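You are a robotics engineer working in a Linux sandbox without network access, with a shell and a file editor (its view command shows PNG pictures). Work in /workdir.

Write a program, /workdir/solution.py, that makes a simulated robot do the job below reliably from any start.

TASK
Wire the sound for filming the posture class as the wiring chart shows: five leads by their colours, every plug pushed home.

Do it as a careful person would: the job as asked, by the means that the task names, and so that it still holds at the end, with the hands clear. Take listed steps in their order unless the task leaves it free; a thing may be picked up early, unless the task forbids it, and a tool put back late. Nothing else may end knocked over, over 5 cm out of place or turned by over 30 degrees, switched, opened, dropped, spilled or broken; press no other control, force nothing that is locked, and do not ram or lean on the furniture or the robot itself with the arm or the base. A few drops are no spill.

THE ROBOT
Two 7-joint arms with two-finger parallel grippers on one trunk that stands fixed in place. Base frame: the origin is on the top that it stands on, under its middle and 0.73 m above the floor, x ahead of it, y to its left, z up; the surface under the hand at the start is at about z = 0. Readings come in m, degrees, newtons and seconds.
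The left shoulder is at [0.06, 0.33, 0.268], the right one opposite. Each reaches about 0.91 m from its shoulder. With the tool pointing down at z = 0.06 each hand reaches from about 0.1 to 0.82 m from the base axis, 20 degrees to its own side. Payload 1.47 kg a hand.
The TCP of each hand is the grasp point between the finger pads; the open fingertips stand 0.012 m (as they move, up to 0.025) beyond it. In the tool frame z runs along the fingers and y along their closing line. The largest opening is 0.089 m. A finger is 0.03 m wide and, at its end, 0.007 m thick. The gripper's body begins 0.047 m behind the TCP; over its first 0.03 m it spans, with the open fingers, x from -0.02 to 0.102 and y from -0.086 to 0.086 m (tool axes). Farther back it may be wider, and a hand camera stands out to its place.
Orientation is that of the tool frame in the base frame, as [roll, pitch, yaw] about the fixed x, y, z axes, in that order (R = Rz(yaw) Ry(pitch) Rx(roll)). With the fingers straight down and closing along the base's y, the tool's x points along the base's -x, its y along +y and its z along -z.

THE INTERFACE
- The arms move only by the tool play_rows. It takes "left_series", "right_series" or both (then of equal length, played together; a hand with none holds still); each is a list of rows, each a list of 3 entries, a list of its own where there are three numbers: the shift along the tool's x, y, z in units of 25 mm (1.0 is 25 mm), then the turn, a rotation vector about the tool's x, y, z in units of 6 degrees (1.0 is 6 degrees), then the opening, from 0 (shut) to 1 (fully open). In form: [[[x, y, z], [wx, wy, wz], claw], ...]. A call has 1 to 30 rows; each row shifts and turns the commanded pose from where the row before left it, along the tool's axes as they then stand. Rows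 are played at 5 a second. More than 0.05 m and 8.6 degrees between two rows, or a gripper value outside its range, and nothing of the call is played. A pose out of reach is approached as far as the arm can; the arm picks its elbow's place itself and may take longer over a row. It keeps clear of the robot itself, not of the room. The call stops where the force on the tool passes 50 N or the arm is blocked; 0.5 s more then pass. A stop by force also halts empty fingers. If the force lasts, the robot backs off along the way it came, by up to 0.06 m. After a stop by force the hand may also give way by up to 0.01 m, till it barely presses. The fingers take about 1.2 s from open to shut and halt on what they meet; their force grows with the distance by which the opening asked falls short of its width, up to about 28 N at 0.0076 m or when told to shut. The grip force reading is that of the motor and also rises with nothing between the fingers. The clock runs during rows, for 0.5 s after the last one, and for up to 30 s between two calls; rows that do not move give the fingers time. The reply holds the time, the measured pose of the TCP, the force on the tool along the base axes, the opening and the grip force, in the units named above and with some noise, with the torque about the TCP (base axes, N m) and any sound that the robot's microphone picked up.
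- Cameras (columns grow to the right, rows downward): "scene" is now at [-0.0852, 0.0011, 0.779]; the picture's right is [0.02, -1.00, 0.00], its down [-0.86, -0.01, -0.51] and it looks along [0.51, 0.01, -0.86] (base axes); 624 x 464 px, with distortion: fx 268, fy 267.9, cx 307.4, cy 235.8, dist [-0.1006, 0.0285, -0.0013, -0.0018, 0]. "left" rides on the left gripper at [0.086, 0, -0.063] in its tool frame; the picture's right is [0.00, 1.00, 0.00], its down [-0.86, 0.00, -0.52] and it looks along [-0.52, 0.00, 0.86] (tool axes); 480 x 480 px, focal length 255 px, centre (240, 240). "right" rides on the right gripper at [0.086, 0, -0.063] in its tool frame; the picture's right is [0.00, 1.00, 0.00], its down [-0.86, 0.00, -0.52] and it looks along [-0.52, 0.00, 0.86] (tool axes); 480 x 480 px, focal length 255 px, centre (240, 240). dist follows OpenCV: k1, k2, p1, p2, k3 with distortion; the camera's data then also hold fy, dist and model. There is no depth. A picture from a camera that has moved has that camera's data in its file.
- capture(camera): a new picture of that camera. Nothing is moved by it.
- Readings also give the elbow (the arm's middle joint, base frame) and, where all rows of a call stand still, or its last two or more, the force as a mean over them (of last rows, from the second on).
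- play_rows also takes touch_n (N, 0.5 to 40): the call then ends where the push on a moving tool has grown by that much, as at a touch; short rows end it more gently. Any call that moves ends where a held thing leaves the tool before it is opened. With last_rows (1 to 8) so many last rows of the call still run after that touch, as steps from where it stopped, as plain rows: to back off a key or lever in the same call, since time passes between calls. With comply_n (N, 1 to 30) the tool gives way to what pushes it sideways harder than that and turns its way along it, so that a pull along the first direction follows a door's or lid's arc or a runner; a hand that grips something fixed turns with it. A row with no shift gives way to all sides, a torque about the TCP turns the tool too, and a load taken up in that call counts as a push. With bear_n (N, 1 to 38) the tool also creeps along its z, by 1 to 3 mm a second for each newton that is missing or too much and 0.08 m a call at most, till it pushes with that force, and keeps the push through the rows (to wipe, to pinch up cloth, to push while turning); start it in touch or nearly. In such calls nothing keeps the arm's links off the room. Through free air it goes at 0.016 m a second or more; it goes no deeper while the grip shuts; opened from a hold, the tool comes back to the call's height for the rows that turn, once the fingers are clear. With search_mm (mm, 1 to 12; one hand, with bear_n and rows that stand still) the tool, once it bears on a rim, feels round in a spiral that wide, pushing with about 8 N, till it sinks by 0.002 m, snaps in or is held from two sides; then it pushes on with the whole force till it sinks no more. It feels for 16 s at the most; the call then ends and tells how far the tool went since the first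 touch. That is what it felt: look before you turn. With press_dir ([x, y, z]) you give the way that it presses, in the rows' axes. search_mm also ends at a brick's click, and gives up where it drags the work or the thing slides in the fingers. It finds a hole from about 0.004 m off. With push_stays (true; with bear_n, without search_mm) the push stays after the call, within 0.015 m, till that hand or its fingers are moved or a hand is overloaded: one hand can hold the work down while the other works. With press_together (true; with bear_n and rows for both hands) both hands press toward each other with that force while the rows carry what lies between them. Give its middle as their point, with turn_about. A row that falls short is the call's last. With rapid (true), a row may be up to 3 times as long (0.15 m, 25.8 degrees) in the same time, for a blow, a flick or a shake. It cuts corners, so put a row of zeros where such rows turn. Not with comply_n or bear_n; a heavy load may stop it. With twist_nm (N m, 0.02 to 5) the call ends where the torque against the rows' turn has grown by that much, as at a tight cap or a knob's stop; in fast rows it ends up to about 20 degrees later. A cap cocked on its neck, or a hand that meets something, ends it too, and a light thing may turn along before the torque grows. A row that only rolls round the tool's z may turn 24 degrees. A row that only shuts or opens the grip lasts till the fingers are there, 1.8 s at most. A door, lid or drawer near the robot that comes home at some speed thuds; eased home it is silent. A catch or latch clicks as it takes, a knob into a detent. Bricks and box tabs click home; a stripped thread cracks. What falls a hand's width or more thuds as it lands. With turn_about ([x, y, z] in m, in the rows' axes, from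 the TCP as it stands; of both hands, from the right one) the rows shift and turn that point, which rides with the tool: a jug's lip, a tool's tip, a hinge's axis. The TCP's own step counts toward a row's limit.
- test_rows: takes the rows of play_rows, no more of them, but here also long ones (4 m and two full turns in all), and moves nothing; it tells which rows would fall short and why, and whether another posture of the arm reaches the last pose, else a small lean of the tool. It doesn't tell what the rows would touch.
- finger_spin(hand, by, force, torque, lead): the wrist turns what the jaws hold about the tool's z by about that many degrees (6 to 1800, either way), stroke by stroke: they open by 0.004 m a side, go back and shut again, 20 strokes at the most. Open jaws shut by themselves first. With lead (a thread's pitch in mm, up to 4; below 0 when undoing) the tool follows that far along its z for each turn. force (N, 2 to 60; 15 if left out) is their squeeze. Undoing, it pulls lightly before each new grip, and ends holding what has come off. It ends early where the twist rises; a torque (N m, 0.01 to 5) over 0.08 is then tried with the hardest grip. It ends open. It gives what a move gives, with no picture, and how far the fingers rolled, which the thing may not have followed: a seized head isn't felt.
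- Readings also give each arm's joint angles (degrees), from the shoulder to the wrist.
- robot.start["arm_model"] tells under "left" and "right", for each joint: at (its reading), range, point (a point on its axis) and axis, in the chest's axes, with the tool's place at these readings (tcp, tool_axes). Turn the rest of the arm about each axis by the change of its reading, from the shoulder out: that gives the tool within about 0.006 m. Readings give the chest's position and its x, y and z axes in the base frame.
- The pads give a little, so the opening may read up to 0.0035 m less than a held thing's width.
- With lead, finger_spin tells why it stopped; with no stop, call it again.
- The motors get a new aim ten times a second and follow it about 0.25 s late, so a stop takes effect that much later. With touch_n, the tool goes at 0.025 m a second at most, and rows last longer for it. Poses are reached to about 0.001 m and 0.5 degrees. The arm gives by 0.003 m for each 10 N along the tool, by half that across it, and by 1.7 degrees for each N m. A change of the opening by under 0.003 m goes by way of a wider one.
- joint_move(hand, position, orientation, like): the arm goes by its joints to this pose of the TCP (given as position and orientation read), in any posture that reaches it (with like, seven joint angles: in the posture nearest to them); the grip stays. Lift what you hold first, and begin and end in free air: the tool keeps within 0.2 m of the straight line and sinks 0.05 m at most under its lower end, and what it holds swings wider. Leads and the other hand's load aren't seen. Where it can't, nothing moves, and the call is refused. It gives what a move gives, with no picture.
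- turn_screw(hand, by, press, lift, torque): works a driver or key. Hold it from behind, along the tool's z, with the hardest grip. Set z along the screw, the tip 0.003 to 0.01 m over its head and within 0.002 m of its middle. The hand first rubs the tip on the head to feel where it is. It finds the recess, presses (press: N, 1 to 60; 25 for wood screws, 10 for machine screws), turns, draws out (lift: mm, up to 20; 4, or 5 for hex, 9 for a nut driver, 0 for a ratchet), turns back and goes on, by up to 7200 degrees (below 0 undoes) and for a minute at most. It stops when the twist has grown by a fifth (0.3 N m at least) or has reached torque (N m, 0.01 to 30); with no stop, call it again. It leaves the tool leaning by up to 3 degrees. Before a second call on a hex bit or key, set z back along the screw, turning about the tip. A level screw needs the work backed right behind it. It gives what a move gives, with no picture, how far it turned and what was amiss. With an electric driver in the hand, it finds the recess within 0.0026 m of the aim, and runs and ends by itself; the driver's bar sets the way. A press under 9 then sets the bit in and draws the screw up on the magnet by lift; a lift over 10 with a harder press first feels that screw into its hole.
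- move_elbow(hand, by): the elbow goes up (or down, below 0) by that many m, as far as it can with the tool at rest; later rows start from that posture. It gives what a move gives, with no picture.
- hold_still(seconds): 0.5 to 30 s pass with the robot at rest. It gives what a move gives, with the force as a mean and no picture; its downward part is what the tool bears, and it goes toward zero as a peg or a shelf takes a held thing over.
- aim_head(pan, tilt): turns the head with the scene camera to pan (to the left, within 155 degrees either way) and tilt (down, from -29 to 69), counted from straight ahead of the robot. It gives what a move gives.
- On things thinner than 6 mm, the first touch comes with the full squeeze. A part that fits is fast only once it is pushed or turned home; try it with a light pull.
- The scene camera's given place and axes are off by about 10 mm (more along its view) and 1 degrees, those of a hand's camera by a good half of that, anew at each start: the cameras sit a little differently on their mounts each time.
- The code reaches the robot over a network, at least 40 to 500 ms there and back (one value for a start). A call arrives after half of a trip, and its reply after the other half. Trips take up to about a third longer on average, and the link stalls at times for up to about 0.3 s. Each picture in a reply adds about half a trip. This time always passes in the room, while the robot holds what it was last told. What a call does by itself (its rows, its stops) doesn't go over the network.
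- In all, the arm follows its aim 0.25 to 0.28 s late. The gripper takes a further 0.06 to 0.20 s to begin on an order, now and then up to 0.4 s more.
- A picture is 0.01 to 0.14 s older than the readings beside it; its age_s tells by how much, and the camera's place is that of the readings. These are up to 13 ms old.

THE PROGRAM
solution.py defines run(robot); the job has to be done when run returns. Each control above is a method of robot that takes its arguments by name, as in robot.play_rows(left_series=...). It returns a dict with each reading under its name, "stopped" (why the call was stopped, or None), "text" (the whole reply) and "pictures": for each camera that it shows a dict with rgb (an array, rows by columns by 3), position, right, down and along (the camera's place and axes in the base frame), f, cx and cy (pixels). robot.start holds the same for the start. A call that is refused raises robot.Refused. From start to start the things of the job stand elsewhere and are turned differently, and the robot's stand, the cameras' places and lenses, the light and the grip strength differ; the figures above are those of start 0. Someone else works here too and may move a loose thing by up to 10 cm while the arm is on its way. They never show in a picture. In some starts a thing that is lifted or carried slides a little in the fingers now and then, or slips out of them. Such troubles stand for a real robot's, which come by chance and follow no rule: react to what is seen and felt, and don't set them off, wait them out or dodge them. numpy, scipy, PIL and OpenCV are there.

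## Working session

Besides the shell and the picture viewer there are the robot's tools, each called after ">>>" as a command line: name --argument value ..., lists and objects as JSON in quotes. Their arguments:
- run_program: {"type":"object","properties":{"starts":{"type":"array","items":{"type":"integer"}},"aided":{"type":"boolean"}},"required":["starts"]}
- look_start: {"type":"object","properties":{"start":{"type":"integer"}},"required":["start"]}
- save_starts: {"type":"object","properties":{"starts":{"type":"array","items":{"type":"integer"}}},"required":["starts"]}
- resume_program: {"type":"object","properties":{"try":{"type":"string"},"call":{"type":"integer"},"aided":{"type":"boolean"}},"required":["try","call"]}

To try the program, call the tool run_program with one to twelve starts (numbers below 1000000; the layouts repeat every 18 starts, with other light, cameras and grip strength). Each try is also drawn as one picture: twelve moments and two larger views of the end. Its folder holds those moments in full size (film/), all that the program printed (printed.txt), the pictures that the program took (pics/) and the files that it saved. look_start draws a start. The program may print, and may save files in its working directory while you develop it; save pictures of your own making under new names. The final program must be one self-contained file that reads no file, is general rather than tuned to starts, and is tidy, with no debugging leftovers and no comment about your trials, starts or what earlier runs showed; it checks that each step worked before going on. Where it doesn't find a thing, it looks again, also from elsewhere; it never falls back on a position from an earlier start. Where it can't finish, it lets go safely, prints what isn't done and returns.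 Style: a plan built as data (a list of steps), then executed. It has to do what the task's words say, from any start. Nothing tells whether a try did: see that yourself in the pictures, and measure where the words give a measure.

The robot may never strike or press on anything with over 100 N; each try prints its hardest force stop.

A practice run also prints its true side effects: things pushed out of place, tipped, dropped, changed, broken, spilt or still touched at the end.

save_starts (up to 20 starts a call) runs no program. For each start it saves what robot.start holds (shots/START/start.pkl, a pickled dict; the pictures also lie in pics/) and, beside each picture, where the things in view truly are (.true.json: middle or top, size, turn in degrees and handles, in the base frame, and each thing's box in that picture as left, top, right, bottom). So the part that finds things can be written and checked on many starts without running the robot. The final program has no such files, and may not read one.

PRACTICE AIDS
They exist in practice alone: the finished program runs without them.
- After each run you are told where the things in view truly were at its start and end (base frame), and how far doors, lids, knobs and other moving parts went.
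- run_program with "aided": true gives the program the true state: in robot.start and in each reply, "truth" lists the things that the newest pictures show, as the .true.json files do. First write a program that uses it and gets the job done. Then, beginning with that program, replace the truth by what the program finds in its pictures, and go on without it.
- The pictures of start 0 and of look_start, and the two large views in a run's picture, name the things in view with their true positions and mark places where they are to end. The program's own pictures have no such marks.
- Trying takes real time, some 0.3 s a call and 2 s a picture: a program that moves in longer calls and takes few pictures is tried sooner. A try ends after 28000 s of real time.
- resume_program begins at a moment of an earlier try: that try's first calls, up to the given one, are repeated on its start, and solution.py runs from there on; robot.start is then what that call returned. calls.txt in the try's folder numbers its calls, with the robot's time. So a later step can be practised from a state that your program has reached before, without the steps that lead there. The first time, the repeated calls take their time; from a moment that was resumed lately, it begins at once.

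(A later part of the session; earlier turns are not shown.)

```bash
cd /workdir && sed -n 520,1016p src/p4.py
```

```text
                    return move
                plug, view = self.look_closely(arm, plug)
                move = plan(plug, [view], arm)
                moves.append(move)
                if move.arm is arm:
                    log("then", move.grasp, move.approach, round(move.cost, 1), round(np.abs(move.posture - arm.joints).max()))  #DEV
                    if np.abs(move.posture - arm.joints).max() > 45:
                        arm.rise(0.2)
                    if np.abs(move.posture - arm.joints).max() > 12:
                        arm.travel([move.posture])
                    return move
                arm.rise(CARRY_HEIGHT)
            raise Setback(f"no steady way to take the {plug.lead.colour} plug was found")
        finally:
            record.append(moves[-1])

    def pick(self, move):
        """Takes the plug; tells whether it sits well enough in the fingers to be plugged in."""
        arm, plug, grasp, width = move.arm, move.plug, move.grasp, move.grasp.width(move.plug.lead)
        arm.slide(shifted(grasp.pose(plug), UP * 0.085))
        if not grasp.on_cable:
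            seen, _ = self.look_closely(arm, plug)
            if norm(seen.shoulder - plug.shoulder) > 0.008:
                raise Setback(f"the {plug.lead.colour} plug has moved")
            plug = seen
        pose = grasp.pose(plug)
        arm.set_gap(grasp.gap(plug.lead))
        if arm.slide(shifted(pose, UP * 0.015), touch_n=6):
            log("met", ((arm.pose[0] - pose[0]) * 1000).round(), self.reading["stopped"], brief(arm)); arm.look()  #DEV
            raise Setback(f"the hand met something over the {plug.lead.colour} plug")
        arm.slide(pose, step=0.003, touch_n=4)
        arm.set_gap(0.0)
        short = arm.pose[0][2] - pose[0][2]
        log("shut", arm.gap, ((arm.pose[0] - pose[0]) * 1000).round(1), truth(self, plug))  #DEV
        if not 0.3 * width < arm.gap < width + 0.002:
            raise Setback(f"the fingers shut to {arm.gap * 1000:.0f} mm on the {plug.lead.colour} lead")
        arm.holding = Hold(plug, grasp, arm.gap, in_tool(grasp.squared(plug), arm.pose))
        return move.approach is not None and width - 0.0015 < arm.gap < width + 0.0007 and short < 0.002

    def lay_down(self, arm, socket=None):
        """Lays the held plug on a free part of the table, if possible so that it can be taken for the socket.

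        A plug that hangs from its cable is lifted over the other cables, unless it has to come out from under a loop.
        """
        plug, grasp = arm.holding.plug, arm.holding.grasp
        hanging = grasp.on_cable and self.loops_over(plug.lead, plug.at(-BODY / 2), self.views) < 100
        lift = np.clip(0.8 * grasp.tail * hanging, SHIFT_LIFT, 0.13)
        arm.rise(grasp.pose(plug)[0][2] + SHIFT_LIFT)
        if arm.pose[0][2] < grasp.pose(plug)[0][2] + lift - 0.005:
            arm.slide(at_level(arm.pose, grasp.pose(plug)[0][2] + lift), touch_n=3)
            log("lifted", round(lift, 3), brief(arm)); arm.look()  #DEV
        arm.check_hold()
        for place in self.resting_places(arm.holding, socket):
            pose = replace(grasp, level=JUST_OFF + 0.001).pose(place)
            above = UP * np.clip(arm.pose[0][2] - pose[0][2], lift, max(lift, 0.1)) + 0.4 * (lift - SHIFT_LIFT) * unit(place.shoulder - grasp.spot(place))
            chains, costs = arm.routes([(pose, 0.005), (shifted(pose, above), 0.012)])
            goals = chains[np.argsort(costs + norm(chains[:, -1] - arm.joints) / 40)[:24:3], -1]
            goals = [goal for goal in goals if arm.line_is_clear(arm.joints, goal, arm.holding.held)]
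            if goals:
                log("lay", place.shoulder.round(3), round(float(azimuth_of(place.direction))))  #DEV
                arm.travel(goals)
                arm.slide(pose, step=0.005, touch_n=3)
                arm.let_go(arm.gap + 0.009)
                return arm.rise(CARRY_HEIGHT)
        raise Setback(f"there is no free place for the {plug.lead.colour} plug")

    def draw_out(self, lead, plug, socket, partner):
        """Takes a lead by its cable, wherever that runs, and draws its free end out onto the open table."""
        self.look_further()
        course = cable_behind(self.views, plug, 0.22) if plug else []
        if len(course) < 8:
            plug, course = self.free_end(lead, partner)
        grasps = cable_grasps(plug, course)
        log("draw out", plug.shoulder.round(3), len(grasps), len(self.views), len(course))  #DEV
        plan = partial(self.plan_shifting, grasps, self.arms.values(), socket.earlier_moves)
        move = self.close_in(plug, plan, socket.earlier_moves)
        self.pick(move)
        self.lay_down(move.arm, socket)

    def recover(self):
        """After a setback: lays down what is still held, where it was taken if it is caught, and takes the hands up."""
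        for arm in self.arms.values():
            if arm.holding and not arm.holding.caught:
                with suppress(Setback):
                    self.lay_down(arm)
            if arm.holding and arm.gap > 0.001:
                log("recover: no place")  #DEV
                taken, _ = arm.holding.grasp.pose(arm.holding.plug)
                arm.slide((np.r_[taken[:2], arm.pose[0][2]], arm.pose[1]), touch_n=5)
                arm.slide(at_level(arm.pose, taken[2]), step=0.005, touch_n=3)
            if arm.opening == 0:
                arm.let_go(min(arm.gap + 0.012, FULL_GAP))
                if arm.pose[0][2] < 0.1:
                    arm.draw_back(arm.pose[0] - 0.07 * arm.pose[1][:, 2])
            arm.rise(CARRY_HEIGHT)

    # ------------------------------------------------------------ plugging in

    def line_up(self, arm, socket, approach):
        """Measures the plug in the fingers and the ring under it; gives the hand's pose with the plug home."""
        hold, lead = arm.holding, arm.holding.held.lead
        for _ in range(3):
            if arm.slide(plugging_stops(hold.held, socket, approach)[1][0], touch_n=8):
                raise Setback(f"the hand met something on its way to {socket.label}")
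            arm.check_hold()
            view, guess = arm.look(), in_room(hold.held, arm.pose)
            plug = held_plug(view, guess)
            if plug is None:
                raise Setback(f"the {lead.colour} plug cannot be made out in the fingers")
            slid = dot(plug.shoulder - guess.shoulder, guess.direction)
            hold.held = in_tool(Plug(lead, plug.at(lead.pin) - guess.direction * lead.pin, guess.direction), arm.pose)
            sightings = self.ring_sightings(socket, [view])
            off = view.at_height(sightings[0][1], socket.place[2]) - socket.place if sightings else np.zeros(3)
            log("cover", {l.colour: round(covered(self.views + [view], level_grid(socket.place + UP * 0.003, 0.009, 0.009, 0.001), [l]).sum()) for l in LEADS if covered(self.views + [view], level_grid(socket.place + UP * 0.003, 0.009, 0.009, 0.001), [l]).sum() > 2})  #DEV
            log("hover slid", round(slid * 1000, 1), "side", round(dot(plug.at(lead.pin) - guess.shoulder, arm.pose[1][:, 1]) * 1000, 1), "ring", (off * 1000).round(1) if sightings else None, truth(self, plug), brief(arm))  #DEV
            if sightings:
                along = unit(view.ray(sightings[0][1]) * [1, 1, 0])
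                self.relocate(socket, socket.place + off - along * np.clip(dot(off, along), -0.001, 0.001), socket.turn)
            if abs(slid) < 0.003 and norm(off) < 0.004:
                return upright_pose(hold.held, socket.place, approach)
        raise Setback(f"the {lead.colour} plug does not stay put over {socket.label}")

    def feel_in(self, arm, mouth, approach):
        """Taps with the pin round the hand's pose for the hole's mouth until it slides in.

        A hole that is found well off its place means a leaning plug, which is then righted.
        """
        held, refusals = arm.holding.held, []
        finder, axes = HoleFinder(held.lead, 0.002), np.stack([heading(approach), heading(approach + 90), UP], axis=1)

        def spot():
            return (arm.pose[0] - mouth[0]) @ axes

        for _ in range(20):
            aim = finder.aim()
            over = shifted(mouth, axes @ aim + UP * 0.002)
            arm.slide(shifted(over, UP * 0.002), step=0.004)
            arm.slide(over, step=0.002)
            arm.slide(shifted(over, -UP * (0.0045 + finder.depth)), step=0.0007, touch_n=1.5)
            arm.check_hold()
            chance = finder.note_tap(spot())
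            log("  tap", (aim * 1000).round(1), (spot() * 1000).round(1), round(chance, 2), brief(arm))  #DEV
            if chance > 0.5 or spot()[2] < aim[2] - finder.depth:
                level = aim[2] - finder.depth
                arm.slide(at_level(arm.pose, mouth[0][2] + level - 0.004), step=0.001, touch_n=6)
                log("  try", (spot() * 1000).round(1), brief(arm))  #DEV
                ahead = spot()[0]
                if spot()[2] < level - 0.002:
                    if abs(ahead) > 0.002:
                        arm.slide(righted(held, arm.pose, ahead, 1 - 0.0015 / abs(ahead)), step=0.002)
                        log("straighten", round(ahead * 1000, 1), truth(self, in_room(held, arm.pose)), brief(arm))  #DEV
                    return
                finder.note_refusal(spot())
                refusals.append(ahead)
            arm.slide(shifted(arm.pose, UP * max(aim[2] + 0.002 - spot()[2], 0.002)), step=0.004)
            if len(refusals) == 5 and abs(np.median(refusals)) > 0.0025:
                mouth, refusals = righted(held, mouth, np.median(refusals), 1.0), []
                log("RIGHTED")  #DEV
        raise Setback("the pin did not find the hole")

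    def press(self, arm, floor, idle_force, most_force):
        """Pushes the plug down step by step, giving way to side forces, until it snaps in and bears; gives the last push."""
        self.snapped, push, line = False, np.zeros(3), arm.pose[0]
        while push[2] < (15 if self.snapped else most_force) and arm.pose[0][2] > floor:
            give = np.clip(0.0002 * push, -0.0012, 0.0012) * (norm(push[:2]) > 1.2)
            line = line + give / 2
            sideways = (give + 0.6 * (line - arm.pose[0])) * [1, 1, 0]
            arm.slide(shifted(arm.pose, sideways - UP * (0.002 if self.snapped else 0.003)), step=0.002, rest=3)
            arm.check_hold()
            push = arm.reading("force") - idle_force
            log("  push", ((arm.pose[0] - [*line[:2], floor + 0.008]) * 1000).round(1), brief(arm))  #DEV
        arm.slide(shifted(arm.pose, UP * 0.0002 * max(push[2] - 3, 0)), step=0.002)
        return push[2]

    def seat(self, arm, socket, home):
        """With the fingers open round a plug that stands in its socket: takes it higher up and pushes it home.

        If it stays a little short, the fingertips first rake the panel beside it, to sweep a cable from under its shoulder.
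        """
        ahead = unit(home[1][:, 2] * [1, 1, 0])
        for stroke in RAKE_STROKES:
            if stroke and socket.proud < 0.007:
                start, end = (shifted(home, ahead * reach - UP * 0.0025) for reach in stroke)
                arm.slide(shifted(start, UP * 0.01), step=0.005, touch_n=4)
                arm.slide(start, step=0.002, touch_n=3)
                arm.slide(at_level(end, arm.pose[0][2]), step=0.002, touch_n=8)
                log("raked", ((arm.pose[0] - home[0]) * 1000).round(1), brief(arm))  #DEV
            arm.slide(shifted(home, UP * (socket.proud + 0.007) + ahead * 0.004), step=0.004, rest=3)
            idle_force = arm.reading("force")
            arm.set_gap(0.0)
            if not socket.lead.radius < arm.gap < 2 * socket.lead.radius + 0.008:
                raise Setback(f"the fingers shut to {arm.gap * 1000:.0f} mm on the plug in {socket.label}")
            self.press(arm, home[0][2] + 0.001, idle_force, 23)
            socket.home, socket.proud = self.snapped, max(arm.pose[0][2] - home[0][2] - 0.006, 0.003)
            log("AFRESH", socket.label, socket.home, round(socket.proud, 4), truth(self, Plug(socket.lead, socket.place, -UP)))  #DEV
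            arm.let_go(2 * socket.lead.radius + 0.009)
            if socket.home:
                return

    def back_out(self, arm, lead):
        """Takes the open hand away from a plug, so far that no loop of its lead can reach the fingers."""
        start, back = arm.pose, -arm.pose[1][:, 2]
        arm.slide(shifted(start, UP * 0.015 + unit(back * [1, 1, 0]) * 0.04))
        far = len(self.anchors(lead)) == 2 and len(arm.options(shifted(start, back * 0.23))[0])
        arm.draw_back(start[0] + back * (0.23 if far else 0.135))

    def plug_in(self, arm, socket):
        """Carries the held plug to the socket, pushes it home and lets go."""
        lead = arm.holding.held.lead
        arm.rise(CARRY_HEIGHT)
        arm.check_hold()
        routes = sorted(self.plugging_routes(arm, arm.holding.held, socket), key=lambda route: route[0] + norm(route[2] - arm.joints) / 60)
        _, approach, _ = routes[arm.travel([before for _, _, before in routes[:60]])]
        log("before", approach, arm.joints.round(), brief(arm))  #DEV
        arm.check_hold()
        arm.look()  #DEV
        try:
            home = self.line_up(arm, socket, approach)
            self.call("hold_still", seconds=0.8)
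            idle_force = arm.reading("force")
            self.feel_in(arm, shifted(home, UP * lead.pin), approach)
            push = self.press(arm, home[0][2] - 0.008, idle_force, 19)
            if not self.snapped and (push < 6 or arm.pose[0][2] > home[0][2] + 0.55 * lead.pin):
                raise Setback(f"the {lead.colour} plug did not go into {socket.label}")
        except Setback:
            socket.failed_approaches.append(approach)
            _, (hover, _), (before, _) = plugging_stops(arm.holding.held, socket, approach)
            arm.slide(at_level(arm.pose, max(hover[0][2], arm.pose[0][2])), step=0.005)
            arm.slide(before)
            raise
        socket.lead, socket.home, socket.proud = lead, self.snapped, max(arm.pose[0][2] - home[0][2], 0.002)
        arm.look()  #DEV
        log("DONE", socket.label, socket.home, truth(self, Plug(lead, socket.place, -UP)))  #DEV
        arm.let_go(2 * lead.radius + 0.009)
        if not socket.home:
            self.seat(arm, socket, at_level(arm.pose, home[0][2]))
        self.back_out(arm, lead)
        arm.look()  #DEV

    def push_home(self, socket):
        """Comes back to a plug that stands in its socket but has not snapped in."""
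        lying = Plug(socket.lead, UP * socket.lead.radius, heading(0))
        held = in_tool(lying, Grasp().pose(lying))
        routes = [(*route, arm) for arm in self.arms.values() for route in self.plugging_routes(arm, held, socket)]
        if not routes:
            raise Setback(f"no hand can get at the plug in {socket.label}")
        _, approach, before, arm = min(routes, key=lambda route: route[0])
        socket.failed_approaches.append(approach)
        home = upright_pose(held, socket.place, approach)
        arm.other.park()
        arm.set_gap(2 * socket.lead.radius + 0.012)
        arm.travel([before])
        arm.slide(shifted(home, UP * 0.03 - heading(approach) * 0.04))
        if not arm.slide(shifted(home, UP * (socket.proud + 0.007)), touch_n=3):
            self.seat(arm, socket, home)
        self.back_out(arm, socket.lead)

    def connect(self, lead, label, partner):
        """Sees to it that a plug of the lead is home in the socket."""
        socket = self.sockets[label]
        if not socket.lead:
            self.plug_in(self.fetch(lead, socket, self.sockets[partner]), socket)
        elif not socket.home:
            self.push_home(socket)
        if not socket.home:
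            raise Setback(f"the {lead.colour} plug has not snapped into {label}")

    def fetch(self, lead, socket, partner):
        """Takes the lead's end for the socket, first shifting it if it cannot be taken as it lies; gives the arm that has it.

        An end that is not seen, or still lies where two tries failed, is drawn out by its cable.
        """
        side = np.sign(socket.place[1] - partner.place[1])
        for _ in range(4):
            log("==", lead.colour, socket.label, "t", self.reading["time"])  #DEV
            self.look_over()
            plug = max(self.find_plugs(lead), key=lambda plug: side * plug.shoulder[1], default=None)
            self.track(socket)
            socket.plug_places += [plug.shoulder] if plug else []
            if not plug or sum(norm(place - plug.shoulder) < 0.025 for place in socket.plug_places) % 3 == 0:
                self.draw_out(lead, plug, socket, partner)
                continue
            move = self.close_in(plug, partial(self.plan_move, socket), socket.earlier_moves)
            if self.pick(move):
                return move.arm
            self.lay_down(move.arm, socket)
        raise Setback(f"the {lead.colour} plug could not be taken so that it fits {socket.label}")

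    # ------------------------------------------------------------ before and after

    def plan_canting(self, arm, socket, gap):
        """How to take a small device by its sides and rock it clear of the rest.

        Gives the posture over it, the grip, the poses on the way out, the poses to rock through, and the place of its foot.
        A heavy device would pivot in the fingers, and so is kept just off the table.
        """
        lift, cant = (0.025, 56) if PANELS[socket.label].light else (0.006, 48)
        others, choices = [box for box in self.obstacles() if box not in socket.device_boxes()], []
        outline = np.array([socket.place * [1, 1, 0] + along * heading(socket.turn) + across * heading(socket.turn + 90) + UP * z
                            for near, far, half, top in PANELS[socket.label].blocks
                            for along, across, z in product(np.linspace(near, far, 4), (-half, 0, half), np.linspace(0, top, 4))])
        for lean, drawn_out, aside in product((-3, -10, -16), (0.06, 0.075, 0.09), (0.02, 0.03, 0.04)):
            grip = np.r_[(socket.place - 0.008 * heading(socket.turn))[:2], 0.033], leaning(socket.turn + 180, lean)
            pose, balls, out = partial(canted, arm, socket, grip), hand_balls(gap), np.array([-drawn_out, arm.side * aside, lift])
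            way = [pose([-0.01, 0, min(lift, 0.018)], 0, 0), pose([-0.05, 0, min(lift, 0.018)], 5, 0), pose(out, 20, 25)]
            rocking = [pose(out, yaw, cant + 12 * more) for yaw, more in ROCKING]
            points, radii = np.r_[(outline - grip[0]) @ grip[1], balls[:, :3]], np.r_[np.zeros(len(outline)), balls[:, 3]]
            if min((box_distance(p + points @ R.T, others) - radii).min() for p, R in way[1:] + rocking) > 0.006:
                stops = [(shifted(grip, -grip[1][:, 2] * 0.1), 0.015), (grip, -0.002)] + [(stop, -np.inf) for stop in way + rocking[::-2]]
                choices += [(cost, chain[0], grip, way + rocking[-1:], rocking, socket.front_foot(-arm.side) + out)
                            for chain, cost in zip(*arm.routes(stops, gap=gap, other_at=Arm.PARKED))]
                log("canting", lean, drawn_out, aside, np.round(min([c[0] for c in choices if c[4] is rocking], default=0), 1))  #DEV
        if not choices:
            raise Setback(f"no hand can get at the device with {socket.label}")
        return min(choices, key=lambda choice: choice[0])[1:]

    def pull_free(self, puller, foot, rocking):
        """Has the device rocked under a growing pull on the lead; tells whether that came free and was drawn clear."""
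        holder, away, last = puller.other, unit((puller.pose[0] - foot) * [1, 1, 0]), rocking[-1]
        puller.slide((puller.pose[0], axis_rotation(heading(90), np.radians(15)) @ puller.pose[1]), touch_n=4)
        for wanted, pose in zip(PULLS, cycle(rocking)):
            for _ in range(5):
                slack = norm(puller.reading("force")) < 3.5
                if slack and not puller.slide(shifted(puller.pose, away * 0.15), step=0.005, touch_n=4):
                    puller.check_hold()
                    return True
                lack = wanted - norm(puller.reading("force"))
                if abs(lack) < 2.5:
                    break
                puller.slide(shifted(puller.pose, away * np.clip(0.0013 * lack, -0.012, 0.009)), step=0.002, rest=2)
                puller.check_hold()
                log("pulled", slack, puller.pose[0].round(3), brief(puller))  #DEV
            if holder.slide(shifted(pose, holder.pose[0] - last[0]), step=0.003, rest=2):
                break
            log("rocked", round(wanted), brief(puller), brief(holder), [(t["centre"], t["tilt"], t["yaw"]) for t in self.reading.get("truth", []) if t["name"] == ("video camera", "clip microphone receiver")[holder.side > 0]])  #DEV
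            last = pose
        puller.slide(shifted(puller.pose, -away * 0.09), step=0.005)
        return False

    def unwedge(self, socket, plug):
        """Frees a cable that is wedged at a small device's foot: one hand rocks the device, the other pulls the far plug."""
        puller = self.arms[HANDS[int(plug.shoulder[1] < socket.place[1])]]
        holder, gap = puller.other, 2 * socket.half_width + 0.008
        self.pick(self.close_in(plug, partial(self.plan_shifting, PULLING_GRASPS, [puller], []), []))
        start = puller.pose
        puller.rise(start[0][2] + 0.015)
        puller.slide(shifted(puller.pose, heading(90) * holder.side * 0.03), touch_n=3)
        posture, grip, poses, rocking, foot = self.plan_canting(holder, socket, gap)
        holder.set_gap(gap)
        holder.travel([posture])
        way = []
        try:
            if not holder.slide(shifted(grip, UP * 0.013), touch_n=5):
                holder.set_gap(gap - 0.005)
                holder.slide(grip, step=0.003, touch_n=8)
            log("at device", ((holder.pose[0] - grip[0]) * 1000).round(1), brief(holder))  #DEV
            if norm(holder.pose[0] - grip[0]) > 0.005:
                raise Setback(f"the hand met something at the device with {socket.label}")
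            holder.set_gap(0.0)
            if holder.gap < gap - 0.018:
                raise Setback(f"the fingers missed the device with {socket.label}")
            for pose in poses:
                if holder.slide(pose, step=0.004, touch_n=15):
                    raise Setback(f"the device with {socket.label} met something")
                way.append(pose)
                log("canted", ((holder.pose[0] - pose[0]) * 1000).round(), turn_between(holder.pose[1], pose[1]).round(), holder.joints.round(), brief(holder))  #DEV
            if self.pull_free(puller, foot, rocking):
                self.trapped.discard(plug.lead)
        finally:
            self.put_back(holder, grip, way, gap - 0.003)
        puller.holding.plug = puller.holding.plug.carried(at_level(start, 0), (puller.pose[0] * [1, 1, 0], start[1]))
        self.lay_down(puller)

    def put_back(self, arm, grip, way, gap):
        """Takes a gripped device back along its way, high enough to leave the cable behind, and lets go of it in its place."""
        if arm.opening == 0 and arm.gap > gap / 2:
            arm.look()  #DEV
            for pose in way[::-1] + [shifted(grip, UP * 0.008)]:
                arm.slide(pose, step=0.004, touch_n=15)
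            arm.slide(shifted(grip, -UP * 0.002), step=0.002, touch_n=20)
            log("put back", ((arm.pose[0] - grip[0]) * 1000).round(), brief(arm)); arm.look()  #DEV
            arm.let_go(gap)
        arm.slide(shifted(arm.pose, -grip[1][:, 2] * 0.1))
        arm.rise(0.2)
        arm.park()

    def wedged_lead(self):
        """The socket of a small device under which a cable runs, with that lead's farther plug; None if there is none."""
        for lead in LEADS:
            plugs = self.find_plugs(lead)
            for plug in plugs:
                course = [plug.at(-BODY), plug.at(-BODY - RELIEF)] + cable_behind(self.views, plug, 0.09)
                onward = course[-1] + heading(azimuth_of(course[-1] - course[-2])) * np.arange(0, 0.115 - 0.01 * len(course), 0.005)[:, None]
                for socket in self.sockets.values():
                    if not socket.on_mixer and box_distance(onward, socket.device_boxes()[:1]).min() == 0:
                        return socket, max(plugs, key=lambda other: norm(other.shoulder - socket.place))
        return None

    def free_leads(self):
        """Sees to it that no lead runs under a small device, which it would drag along; a heavy device is left alone."""
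        self.look_over()
        wedged, self.trapped = self.wedged_lead(), set()
        if wedged:
            socket, plug = wedged
            self.trapped = {plug.lead}
            if PANELS[socket.label].light:
                self.track(socket)
                self.unwedge(socket, plug)
                self.look_over()
                self.track(socket)
                if self.trapped:
                    raise Setback(f"the {plug.lead.colour} lead is still held under the device with {socket.label}")

    def top_first(self, leads):
        """The leads in an order in which those on top come first, else as near to the given one as may be."""
        under = {lead: overlaid(self.views, lead) for lead in leads}
        log("overlay", [(a.colour, b.colour, round(v)) for a in leads for b, v in under[a].items() if v > 2])  #DEV
        return min(permutations(leads), key=lambda order: sum(min(under[first][later], 20) + 2 * (leads.index(first) > leads.index(later))
                                                              for first, later in combinations(order, 2)))

    def inspect(self):
        """Looks whether a lead is still trapped, and the plugs still in: a ring that shows with no plug over it is empty."""
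        self.look_over()
        if self.trapped and not self.wedged_lead():
            self.trapped.clear()
        for socket in self.sockets.values():
            body = socket.place + UP * np.linspace(0.006, 0.024, 7)[None, :, None]
            if socket.lead and self.ring_sightings(socket, self.views) and all(
                    view.sample(view.tint(socket.lead), body).mean() < 0.2 for view in self.views):
                log("EMPTY AGAIN", socket.label)  #DEV
                socket.lead, socket.home = None, False

    def withdraw(self):
        for arm in self.arms.values():
            arm.rise(CARRY_HEIGHT)
            arm.park()


# ---------------------------------------------------------------- the job

CHART = {GREEN: ("MUSIC OUT", "MUSIC"), BLUE: ("CAM IN", "CAM"), YELLOW: ("CLIP OUT", "CLIP"),
         PURPLE: ("SPKR IN", "SPKR"), RED: ("MIC OUT", "MIC")}


@dataclass
class Step:
    """A piece of the job in words, and the method of the cell, with its arguments, that does it."""
    words: str
    action: object
    arguments: tuple = ()


PREPARING = [Step("find the sockets", Cell.survey, (set(PANELS),))]
FREEING = [Step("free the leads that run under a device", Cell.free_leads)]
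FINISHING = [Step("take the hands clear", Cell.withdraw)]
ROUNDS, TRIES, TIME_LIMIT = 4, 4, 4000
TIME_LIMIT = 2400  #DEV


def wiring_plan(cell):
    """The steps still to do, lead by lead; each lead goes into its device first, which keeps the cable off the mixer."""
    steps = [Step(f"plug the {lead.colour} lead into {label}", Cell.connect, (lead, label, partner))
             for lead in cell.top_first([lead for lead in CHART if lead not in cell.trapped])
             for label, partner in permutations(CHART[lead]) if not cell.sockets[label].home]
    return steps and steps + [Step("look the wiring over", Cell.inspect)]


def execute(cell, plan):
    """Carries out the steps in turn; a step that meets a setback is tried again, and then passed over."""
    for step in plan:
        for _ in range(TRIES):
            if cell.reading["time"] > TIME_LIMIT and step not in FINISHING:
                break
            try:
                step.action(cell, *step.arguments)
                break
            except Setback as setback:
                log("SETBACK", step.words, setback)  #DEV
                print(f"Setback in the step '{step.words}': {setback}.")
                with suppress(Setback):
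                    cell.recover()


def run(robot):
    cell = Cell(robot)
    for arm in cell.arms.values():
        arm.rise(0.28)
    execute(cell, PREPARING)
    if cell.sockets:
        execute(cell, FREEING)
        for _ in range(ROUNDS):
            execute(cell, wiring_plan(cell))
    execute(cell, FINISHING)
    for lead in cell.trapped:
        print(f"The {lead.colour} lead is held fast under a device and was left there.")
    missing = [label for label in PANELS if label not in cell.sockets or not cell.sockets[label].home]
    print("Not done: no plug is home in " + ", ".join(missing) + "." if missing else "All ten plugs are home.")
```

```bash
cd /workdir && cat t54.py; cat t38.py; cat src/dev.py; cat src/res.py; cat src/x_a.py
```

```text
from t38 import *
import time
cell=cell_at(51,85,950.8); socket=cell.sockets['SPKR IN']; print(socket.place.round(3),socket.turn,cell.sockets['CAM IN'].place.round(3))
for a in cell.arms.values(): setq(cell,a,m.Arm.PARKED)
lying=m.Plug(m.PURPLE,m.UP*.0075,m.heading(0)); held=m.in_tool(lying,m.Grasp().pose(lying))
for a in cell.arms.values():
    r=cell.plugging_routes(a,held,socket); seen=set()
    for c,ap,q in r:
        if ap not in seen: seen.add(ap); print(a.name,round(c,1),ap,q.round())
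src=open('src/p4.py').read()
socket.failed_approaches=[99]*10
for x,y,az in ((.25,-.427,-90),(.231,-.388,-70),(.331,-.233,-40),(.345,-.325,-60),(.331,-.382,-100),(.125,-.157,-140),(.3,-.3,-90),(.3,-.3,-120),(.3,-.2,-90),(.3,-.1,-90),(.3,-.1,-120),(.25,-.2,-150),(.3,-.1,90),(.3,0,60)):
    mv=cell.plan_plugging(m.Plug(m.PURPLE,np.array([x,y,.0075]),m.heading(az)),socket,[],cell.arms.values()); print(x,y,az,mv and (mv.arm.name,round(mv.cost,1),mv.approach))
from replay import *
def setq(cell,a,q):
    p,R=a.linkage.pose(np.array(q,float)); cell.reading={**cell.reading,a.name+'_joint angles':list(q),a.name+'_position':p,a.name+'_orientation':m.Rotation.from_matrix(R).as_euler('xyz',degrees=True),a.name+'_finger_gap':.055}
if __name__=='__main__':
  for s in (6,16):
    t0=[float(l.split()[-1]) for l in open(f'runs/023_start{s}/log.txt') if l.startswith('==')][0]
    cell=cell_at(23,s,t0); cell.look_further=lambda:None
    for a in cell.arms.values(): setq(cell,a,m.Arm.PARKED)
    socket,plug=cell.wedged_lead(); print(s,socket.label,socket.place.round(3),socket.turn,plug.lead.colour,plug.shoulder.round(3),m.azimuth_of(plug.direction))
    print({k:x.place.round(3).tolist() for k,x in cell.sockets.items() if not x.on_mixer or k in('CAM','CLIP')})
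    puller=cell.arms[m.HANDS[int(plug.shoulder[1]<socket.place[1])]]; holder=puller.other
    mv=cell.plan_shifting(m.PULLING_GRASPS,[puller],[],plug,cell.views,None); print(puller.name,mv.grasp,mv.cost,mv.posture.round())
    pass
    for _,f in m.SLANTS[:2]:
        for st in (-.03,.05,.13):
            p=foot+m.unit(np.array([m.DRAWN_OUT-f,puller.side*span,0]))*(span+st); q=puller.linkage.postures((p,R))
            if len(q): q0=q[m.norm(q-q0).argmin()]; print(' ',p.round(2),q0.round(),np.round(puller.clearance(q0,gap=.007),3))
            else: print(' ',p.round(2),'none')
    gap=2*socket.half_width+.008; obs=cell.obstacles(); own=socket.device_boxes(); rest=[b for b in obs if b not in own]
    for lean in (-3,-6,-10,-15,-20):
        grip=np.r_[(socket.place-.006*m.heading(socket.turn))[:2],.033],m.leaning(socket.turn+180,lean)
        stops=[(m.shifted(grip,-grip[1][:,2]*.1),.015),(grip,-.002)]+[(m.canted(holder,socket,grip,y,r,0),-np.inf) for y,_ in m.SLANTS[:2] for r in (0,m.CANT,0)]
        ch,co=holder.routes(stops,gap=gap); B=m.hand_balls(gap-.008)
        print(lean,[len(holder.options(p,mg,gap=gap)[0]) for p,mg in stops],len(ch),co.min().round(1) if len(co) else None,'room',[round(1000*(m.box_distance(p+B[:,:3]@R.T,rest)-B[:,3]).min()) for (p,R),_ in stops[2:]],'floor',[round(1000*((p+B[:,:3]@R.T)[:,2]-B[:,3]).min()) for (p,R),_ in stops[2:4]])
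        if len(ch) and lean==-10: print(ch[co.argmin()].round())
import re  #DEV
LOG=open('log.txt','w')  #DEV
def log(*a): print(re.sub(' +',' ',' '.join(str(x) for x in a)).replace('\n',''),file=LOG,flush=True)  #DEV
def truth(cell,plug):  #DEV
    T=[t for t in cell.reading.get('truth',[]) if t['name']==plug.lead.colour+' plug']  #DEV
    c=plug.at((plug.lead.pin-0.038)/2)  #DEV
    if T: t=min(T,key=lambda t:norm(np.array(t['centre'])-c)); return 'TRUE '+str(((t['centre']-c)*1000).round(1))+' tilt '+str(t['tilt'])  #DEV
def brief(arm):  #DEV
    r=arm.cell.reading  #DEV
    return f"F={r[arm.name+'_force']} gap={arm.gap} "+' '.join(re.findall(r'heard: [a-z, ]+',r['text']))+' '+re.sub(r'stopped in row \d+ \(\w+ hand\): ','',r['stopped'] or '')[:14]  #DEV
Grasp.__repr__=lambda g:f'G({g.back*1000:.0f},{g.skew},{g.lean},{g.roll})'+(f"C z{g.level*1000:.0f}" if g.on_cable else "")  #DEV
SEEN={}  #DEV
def watch(cell,control,reply):  #DEV
    for t in reply.get('truth',[]):  #DEV
        if 'plug' in t['name'] or 'roller' in t['name'] or 'lead' in t['name'] or 'centre' not in t: continue  #DEV
        a=SEEN.setdefault(t['name'],[t,t]); c=np.array(t['centre'])  #DEV
        if norm(c-a[1]['centre'])>0.008 or abs(wrap(t.get('yaw',0)-a[1].get('yaw',0)))>6:  #DEV
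            log('MOVED',t['name'],'t',cell.reading['time'],'total',((c-a[0]['centre'])*1000).round(),wrap(t.get('yaw',0)-a[0].get('yaw',0))); a[1]=t  #DEV
    if 'thud' in reply['text']: log('THUD',cell.reading['time'])  #DEV

_watch=watch  #DEV
def watch(cell,control,reply):  #DEV
    _watch(cell,control,reply)  #DEV
    if reply.get('stopped') and not re.search(r'as was asked',reply['stopped']): log('STOP',cell.reading['time'],control,reply['stopped'][:200])  #DEV
import pickle,sys,os
class Proxy:
    def __init__(s,robot,start): s.__dict__.update(robot=robot,start=start)
    def __getattr__(s,k): return getattr(s.robot,k)
def resumed(robot,run,s,plugged=()):
    st=pickle.load(open(f'/workdir/shots/{s%18}/start.pkl','rb')); r=robot.hold_still(seconds=.5)
    cell=Cell(Proxy(robot,{**st,**r})); now=r['time']; f=f'/workdir/runs/{run:03d}_start{s}/state.pkl'
    if os.path.exists(f):
        S=pickle.load(open(f,'rb')); K,A=S[max(t for t in S if t<=now+.1)]
        cell.sockets={k:Socket(k,p,t,{l.colour:l for l in LEADS}.get(c),h,fa) for k,(p,t,c,h,fa) in K.items()}
    else:
        K,A=pickle.load(open(f'/workdir/v/cell{run}_{s}.pkl','rb')); cell.sockets={k:Socket(k,*x) for k,x in K.items()}; t=0
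        for l in open(f'/workdir/runs/{run:03d}_start{s}/log.txt'):
            if l.startswith('=='): t=float(l.split()[-1]); lead=[x for x in LEADS if x.colour==l.split()[1]][0]
            if t>now: break
            if l.startswith('DONE'): x=re.match(r'DONE (.*) (True|False)',l); cell.sockets[x[1]].lead=lead; cell.sockets[x[1]].home=x[2]=='True'
    for a,(mo,w) in zip(cell.arms.values(),A):
        a.mount,a.white=mo,w
        if r[a.name+'_gripper_force']>10: a.opening=0.0
    return cell
def things(cell,*names): return [(t['name'],t['centre'],t.get('yaw'),t.get('tilt')) for t in cell.reading.get('truth',[]) if any(n in t['name'] for n in names)]
def run(robot):
    s=60 if robot.start['right_gripper_force']>10 else 52
    cell=resumed(robot,40,s); socket=cell.sockets['CLIP OUT' if s==60 else 'CAM IN']; lead=PURPLE if s==60 else GREEN
    H,P=(cell.arms[h] for h in (HANDS if s==60 else HANDS[::-1]))
    plug=Plug(lead,np.r_[P.pose[0][:2]+[0,P.side*.046],lead.radius],heading(90*P.side))
    def pick(m): P.holding=Hold(plug,PULLING_GRASPS[0],P.gap,in_tool(plug,P.pose))
    cell.close_in=lambda *a:None; cell.pick=pick; cell.lay_down=lambda a:None; P.rise=lambda h:None
    cell.trapped.add(lead); cell.unwedge(socket,plug); log('trapped',cell.trapped)
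```

```bash
cd /workdir && grep -nE "^(==|lay|move|SETBACK|DONE|survey|stand|draw)" runs/051_start85/log.txt | cut -c1-150 | head -120
```

```text
1:stand (0.33, 0.25, 0.34)
3:survey {}
5:== green MUSIC OUT t 79.8
6:move [0.377 0.12 0.006] 80 right G(22,0,50,0) -15 11.0 [ 71. 9. -22. 136. 113. 27. -133.]
26:DONE MUSIC OUT True None
27:== green MUSIC t 165.6
28:move [ 0.345 -0.298 0.006] -90 left G(22,0,50,0) -15 10.0 [ 79. 30. -19. 108. 103. 28. -115.]
52:DONE MUSIC True None
53:== blue CAM IN t 281.8
54:move [ 0.236 -0.358 0.006] -90 right G(22,0,50,0) -45 19.1 [ 126. -82. -76. 157. -59. 137. -160.]
71:DONE CAM IN True None
72:== blue CAM t 362.4
73:move [0.192 0.029 0.006] 140 right G(22,-12,50,0) -30 18.8 [124. -68. -95. 156. -37. 32. -64.]
78:lay [ 0.227 -0.021 0.006] 138
79:== blue CAM t 417.4
80:move [ 0.224 -0.028 0.006] 160 right G(22,0,50,0) -30 8.6 [ 20. 11. 13. 131. 37. 76. -148.]
99:DONE CAM True None
100:== yellow CLIP OUT t 510.9
101:move [0.234 0.18 0.006] 80 left G(22,0,50,0) 30 16.3 [ -11. 73. 94. 132. -55. 129. -154.]
119:DONE CLIP OUT True None
120:== yellow CLIP t 588.4
121:move [ 0.208 -0.2 0.006] -130 left G(22,-6,50,0) 0 11.0 [ 25. 23. 34. 121. 57. 45. -124.]
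137:DONE CLIP True None
138:== purple SPKR IN t 669.6
139:stand (np.float64(0.47364228658078716), np.float64(0.41607846685262445), 0.35)
140:stand (np.float64(0.47364228658078716), np.float64(0.41607846685262445), 0.35)
141:stand (0.33, 0.25, 0.34)
143:survey {'MIC': array([ 1., 1., -0.]), 'MIC OUT': array([ 0., -0., -0.]), 'SPKR': array([ 1., 1., -0.]), 'SPKR IN': array([-0., -0., 1.])}
144:move [ 0.25 -0.427 0.008] -90 right G(14,180,25,0) None 3.6 [ -33. -32. -9. 165. 15. 64. -139.]
149:lay [ 0.223 -0.382 0.008] -95
150:== purple SPKR IN t 813.5
151:stand (np.float64(0.4733282382839307), np.float64(0.4161420427524592), 0.35)
152:stand (np.float64(0.4733282382839307), np.float64(0.4161420427524592), 0.35)
153:stand (0.33, 0.25, 0.34)
155:survey {'MIC OUT': array([-0., 0., -0.]), 'MIC': array([-0., 0., -0.]), 'SPKR': array([ 0., 0., -0.]), 'SPKR IN': array([ 1., 0., -1.])}
156:move [ 0.231 -0.388 0.008] -70 right G(6,180,25,0) None 5.0 [ -11. -39. -25. 167. 1. 69. -139.]
161:lay [ 0.314 -0.22 0.008] -92
162:== purple SPKR IN t 950.8
163:stand (np.float64(0.4739632170831148), np.float64(0.4158707160790328), 0.35)
164:stand (np.float64(0.4739632170831148), np.float64(0.4158707160790328), 0.35)
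165:stand (0.33, 0.25, 0.34)
167:survey {'MIC OUT': array([-0., -0., 0.]), 'MIC': array([-0., -0., -0.]), 'SPKR': array([ 0., -0., -0.]), 'SPKR IN': array([-0., -0., 0.])}
168:move [ 0.331 -0.233 0.008] -40 left G(14,0,0,0) None 0.8 [62. 34. 3. 89. -2. 57. 26.]
173:lay [ 0.332 -0.24 0.008] -41
174:== purple SPKR IN t 1083.6
175:stand (np.float64(0.4737446437871547), np.float64(0.41596098394247194), 0.35)
176:stand (np.float64(0.4737446437871547), np.float64(0.41596098394247194), 0.35)
177:stand (0.33, 0.25, 0.34)
179:survey {'MIC OUT': array([ 0., 0., -0.]), 'MIC': array([-0., 0., 0.]), 'SPKR': array([-0., 0., 0.]), 'SPKR IN': array([ 0., -0., -0.])}
180:move [ 0.335 -0.24 0.008] -40 left G(14,180,0,0) None 1.5 [ 46. 38. 25. 86. -18. 60. -145.]
185:lay [ 0.342 -0.326 0.008] -66
186:SETBACK plug the purple lead into SPKR IN the purple plug could not be taken so that it fits SPKR IN
187:== purple SPKR IN t 1220.9
188:move [ 0.346 -0.324 0.008] -60 left G(14,0,0,0) None 1.1 [64. 56. 4. 50. -4. 73. 8.]
193:lay [ 0.343 -0.326 0.008] -64
194:== purple SPKR IN t 1343.7
195:stand (np.float64(0.47380045774123797), np.float64(0.4160704879203981), 0.35)
196:stand (np.float64(0.47380045774123797), np.float64(0.4160704879203981), 0.35)
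197:stand (0.33, 0.25, 0.34)
199:survey {'MIC OUT': array([-0., 0., -0.]), 'MIC': array([ 0., 0., -0.]), 'SPKR': array([ 0., -0., -0.]), 'SPKR IN': array([-0., 0., -0.])}
200:move [ 0.345 -0.325 0.008] -60 left G(14,0,25,0) None 2.9 [ 51. 39. 19. 92. -28. 29. 26.]
205:lay [ 0.325 -0.38 0.008] -112
206:== purple SPKR IN t 1485.8
207:stand (np.float64(0.4737295187257176), np.float64(0.4160210828314256), 0.35)
208:stand (np.float64(0.4737295187257176), np.float64(0.4160210828314256), 0.35)
209:stand (0.33, 0.25, 0.34)
211:survey {'MIC': array([-0., -0., 1.]), 'MIC OUT': array([ 0., -0., 0.]), 'SPKR': array([-0., 0., 0.]), 'SPKR IN': array([ 0., -0., 0.])}
212:move [ 0.331 -0.382 0.008] -100 left G(14,0,25,0) None 1.5 [ 57. 50. 14. 70. 6. 41. -40.]
217:lay [ 0.167 -0.115 0.008] 176
218:== purple SPKR IN t 1625.4
219:stand (np.float64(0.4737519516369075), np.float64(0.41624336574066956), 0.35)
220:stand (np.float64(0.4737519516369075), np.float64(0.41624336574066956), 0.35)
221:stand (0.33, 0.25, 0.34)
223:survey {'MIC': array([ 0., 0., -0.]), 'MIC OUT': array([ 0., -0., -0.]), 'SPKR': array([ 0., -0., -0.]), 'SPKR IN': array([ 0., 0., -0.])}
224:move [ 0.125 -0.157 0.008] -140 left G(14,0,50,0) None 2.5 [ 25. 13. 40. 134. 66. 45. -130.]
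229:lay [ 0.149 -0.176 0.008] -168
230:SETBACK plug the purple lead into SPKR IN the purple plug could not be taken so that it fits SPKR IN
231:== purple SPKR IN t 1759.8
232:stand (np.float64(0.4739417224269071), np.float64(0.41606423566062906), 0.35)
233:stand (np.float64(0.4739417224269071), np.float64(0.41606423566062906), 0.35)
234:stand (0.33, 0.25, 0.34)
236:survey {'MIC OUT': array([-0., 0., 0.]), 'MIC': array([-0., 0., 0.]), 'SPKR': array([ 0., 0., -0.]), 'SPKR IN': array([-1., -0., 0.])}
237:move [ 0.142 -0.191 0.008] -140 left G(14,0,50,0) None 2.8 [ 60. 16. 3. 126. 70. 51. -130.]
242:lay [ 0.132 -0.042 0.008] -163
243:== purple SPKR IN t 1892.5
244:stand (np.float64(0.47343834593747164), np.float64(0.41609719064603784), 0.35)
245:stand (np.float64(0.47343834593747164), np.float64(0.41609719064603784), 0.35)
246:stand (0.33, 0.25, 0.34)
248:survey {'MIC OUT': array([-0., -0., 0.]), 'MIC': array([ 0., -0., 0.]), 'SPKR': array([-0., -0., 0.]), 'SPKR IN': array([ 1., 0., -0.])}
249:move [ 0.113 -0.045 0.008] -170 left G(22,0,50,0) None 2.8 [ 27. 11. 27. 133. 42. 70. -142.]
251:move [ 0.113 -0.047 0.007] -171 right G(22,6,50,0) 15 17.1 [ 49. 10. 4. 131. 27. 83. -157.]
271:DONE SPKR IN True None
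272:== purple SPKR t 2051.9
273:move [0.356 0.006 0.008] 90 right G(33,180,50,0) None 2.3 [ 77. 36. -21. 94. -14. 94. 149.]
278:lay [ 0.307 -0.015 0.008] 111
279:== purple SPKR t 2106.4
280:move [ 0.308 -0.014 0.008] 110 right G(22,0,50,0) -15 10.7 [ -27. -4. 52. 149. 71. 58. -139.]
300:DONE SPKR True None
301:== red MIC OUT t 2195.1
302:move [0.286 0.224 0.008] 110 right G(22,0,50,0) 30 10.5 [ 37. 20. 22. 122. 80. 32. -124.]
324:DONE MIC OUT True None
325:== red MIC t 2282.1
326:move [ 0.307 -0.246 0.008] -100 left G(22,0,50,0) -15 11.9 [ 96. 27. -41. 120. 102. 44. -121.]
347:DONE MIC True None
```

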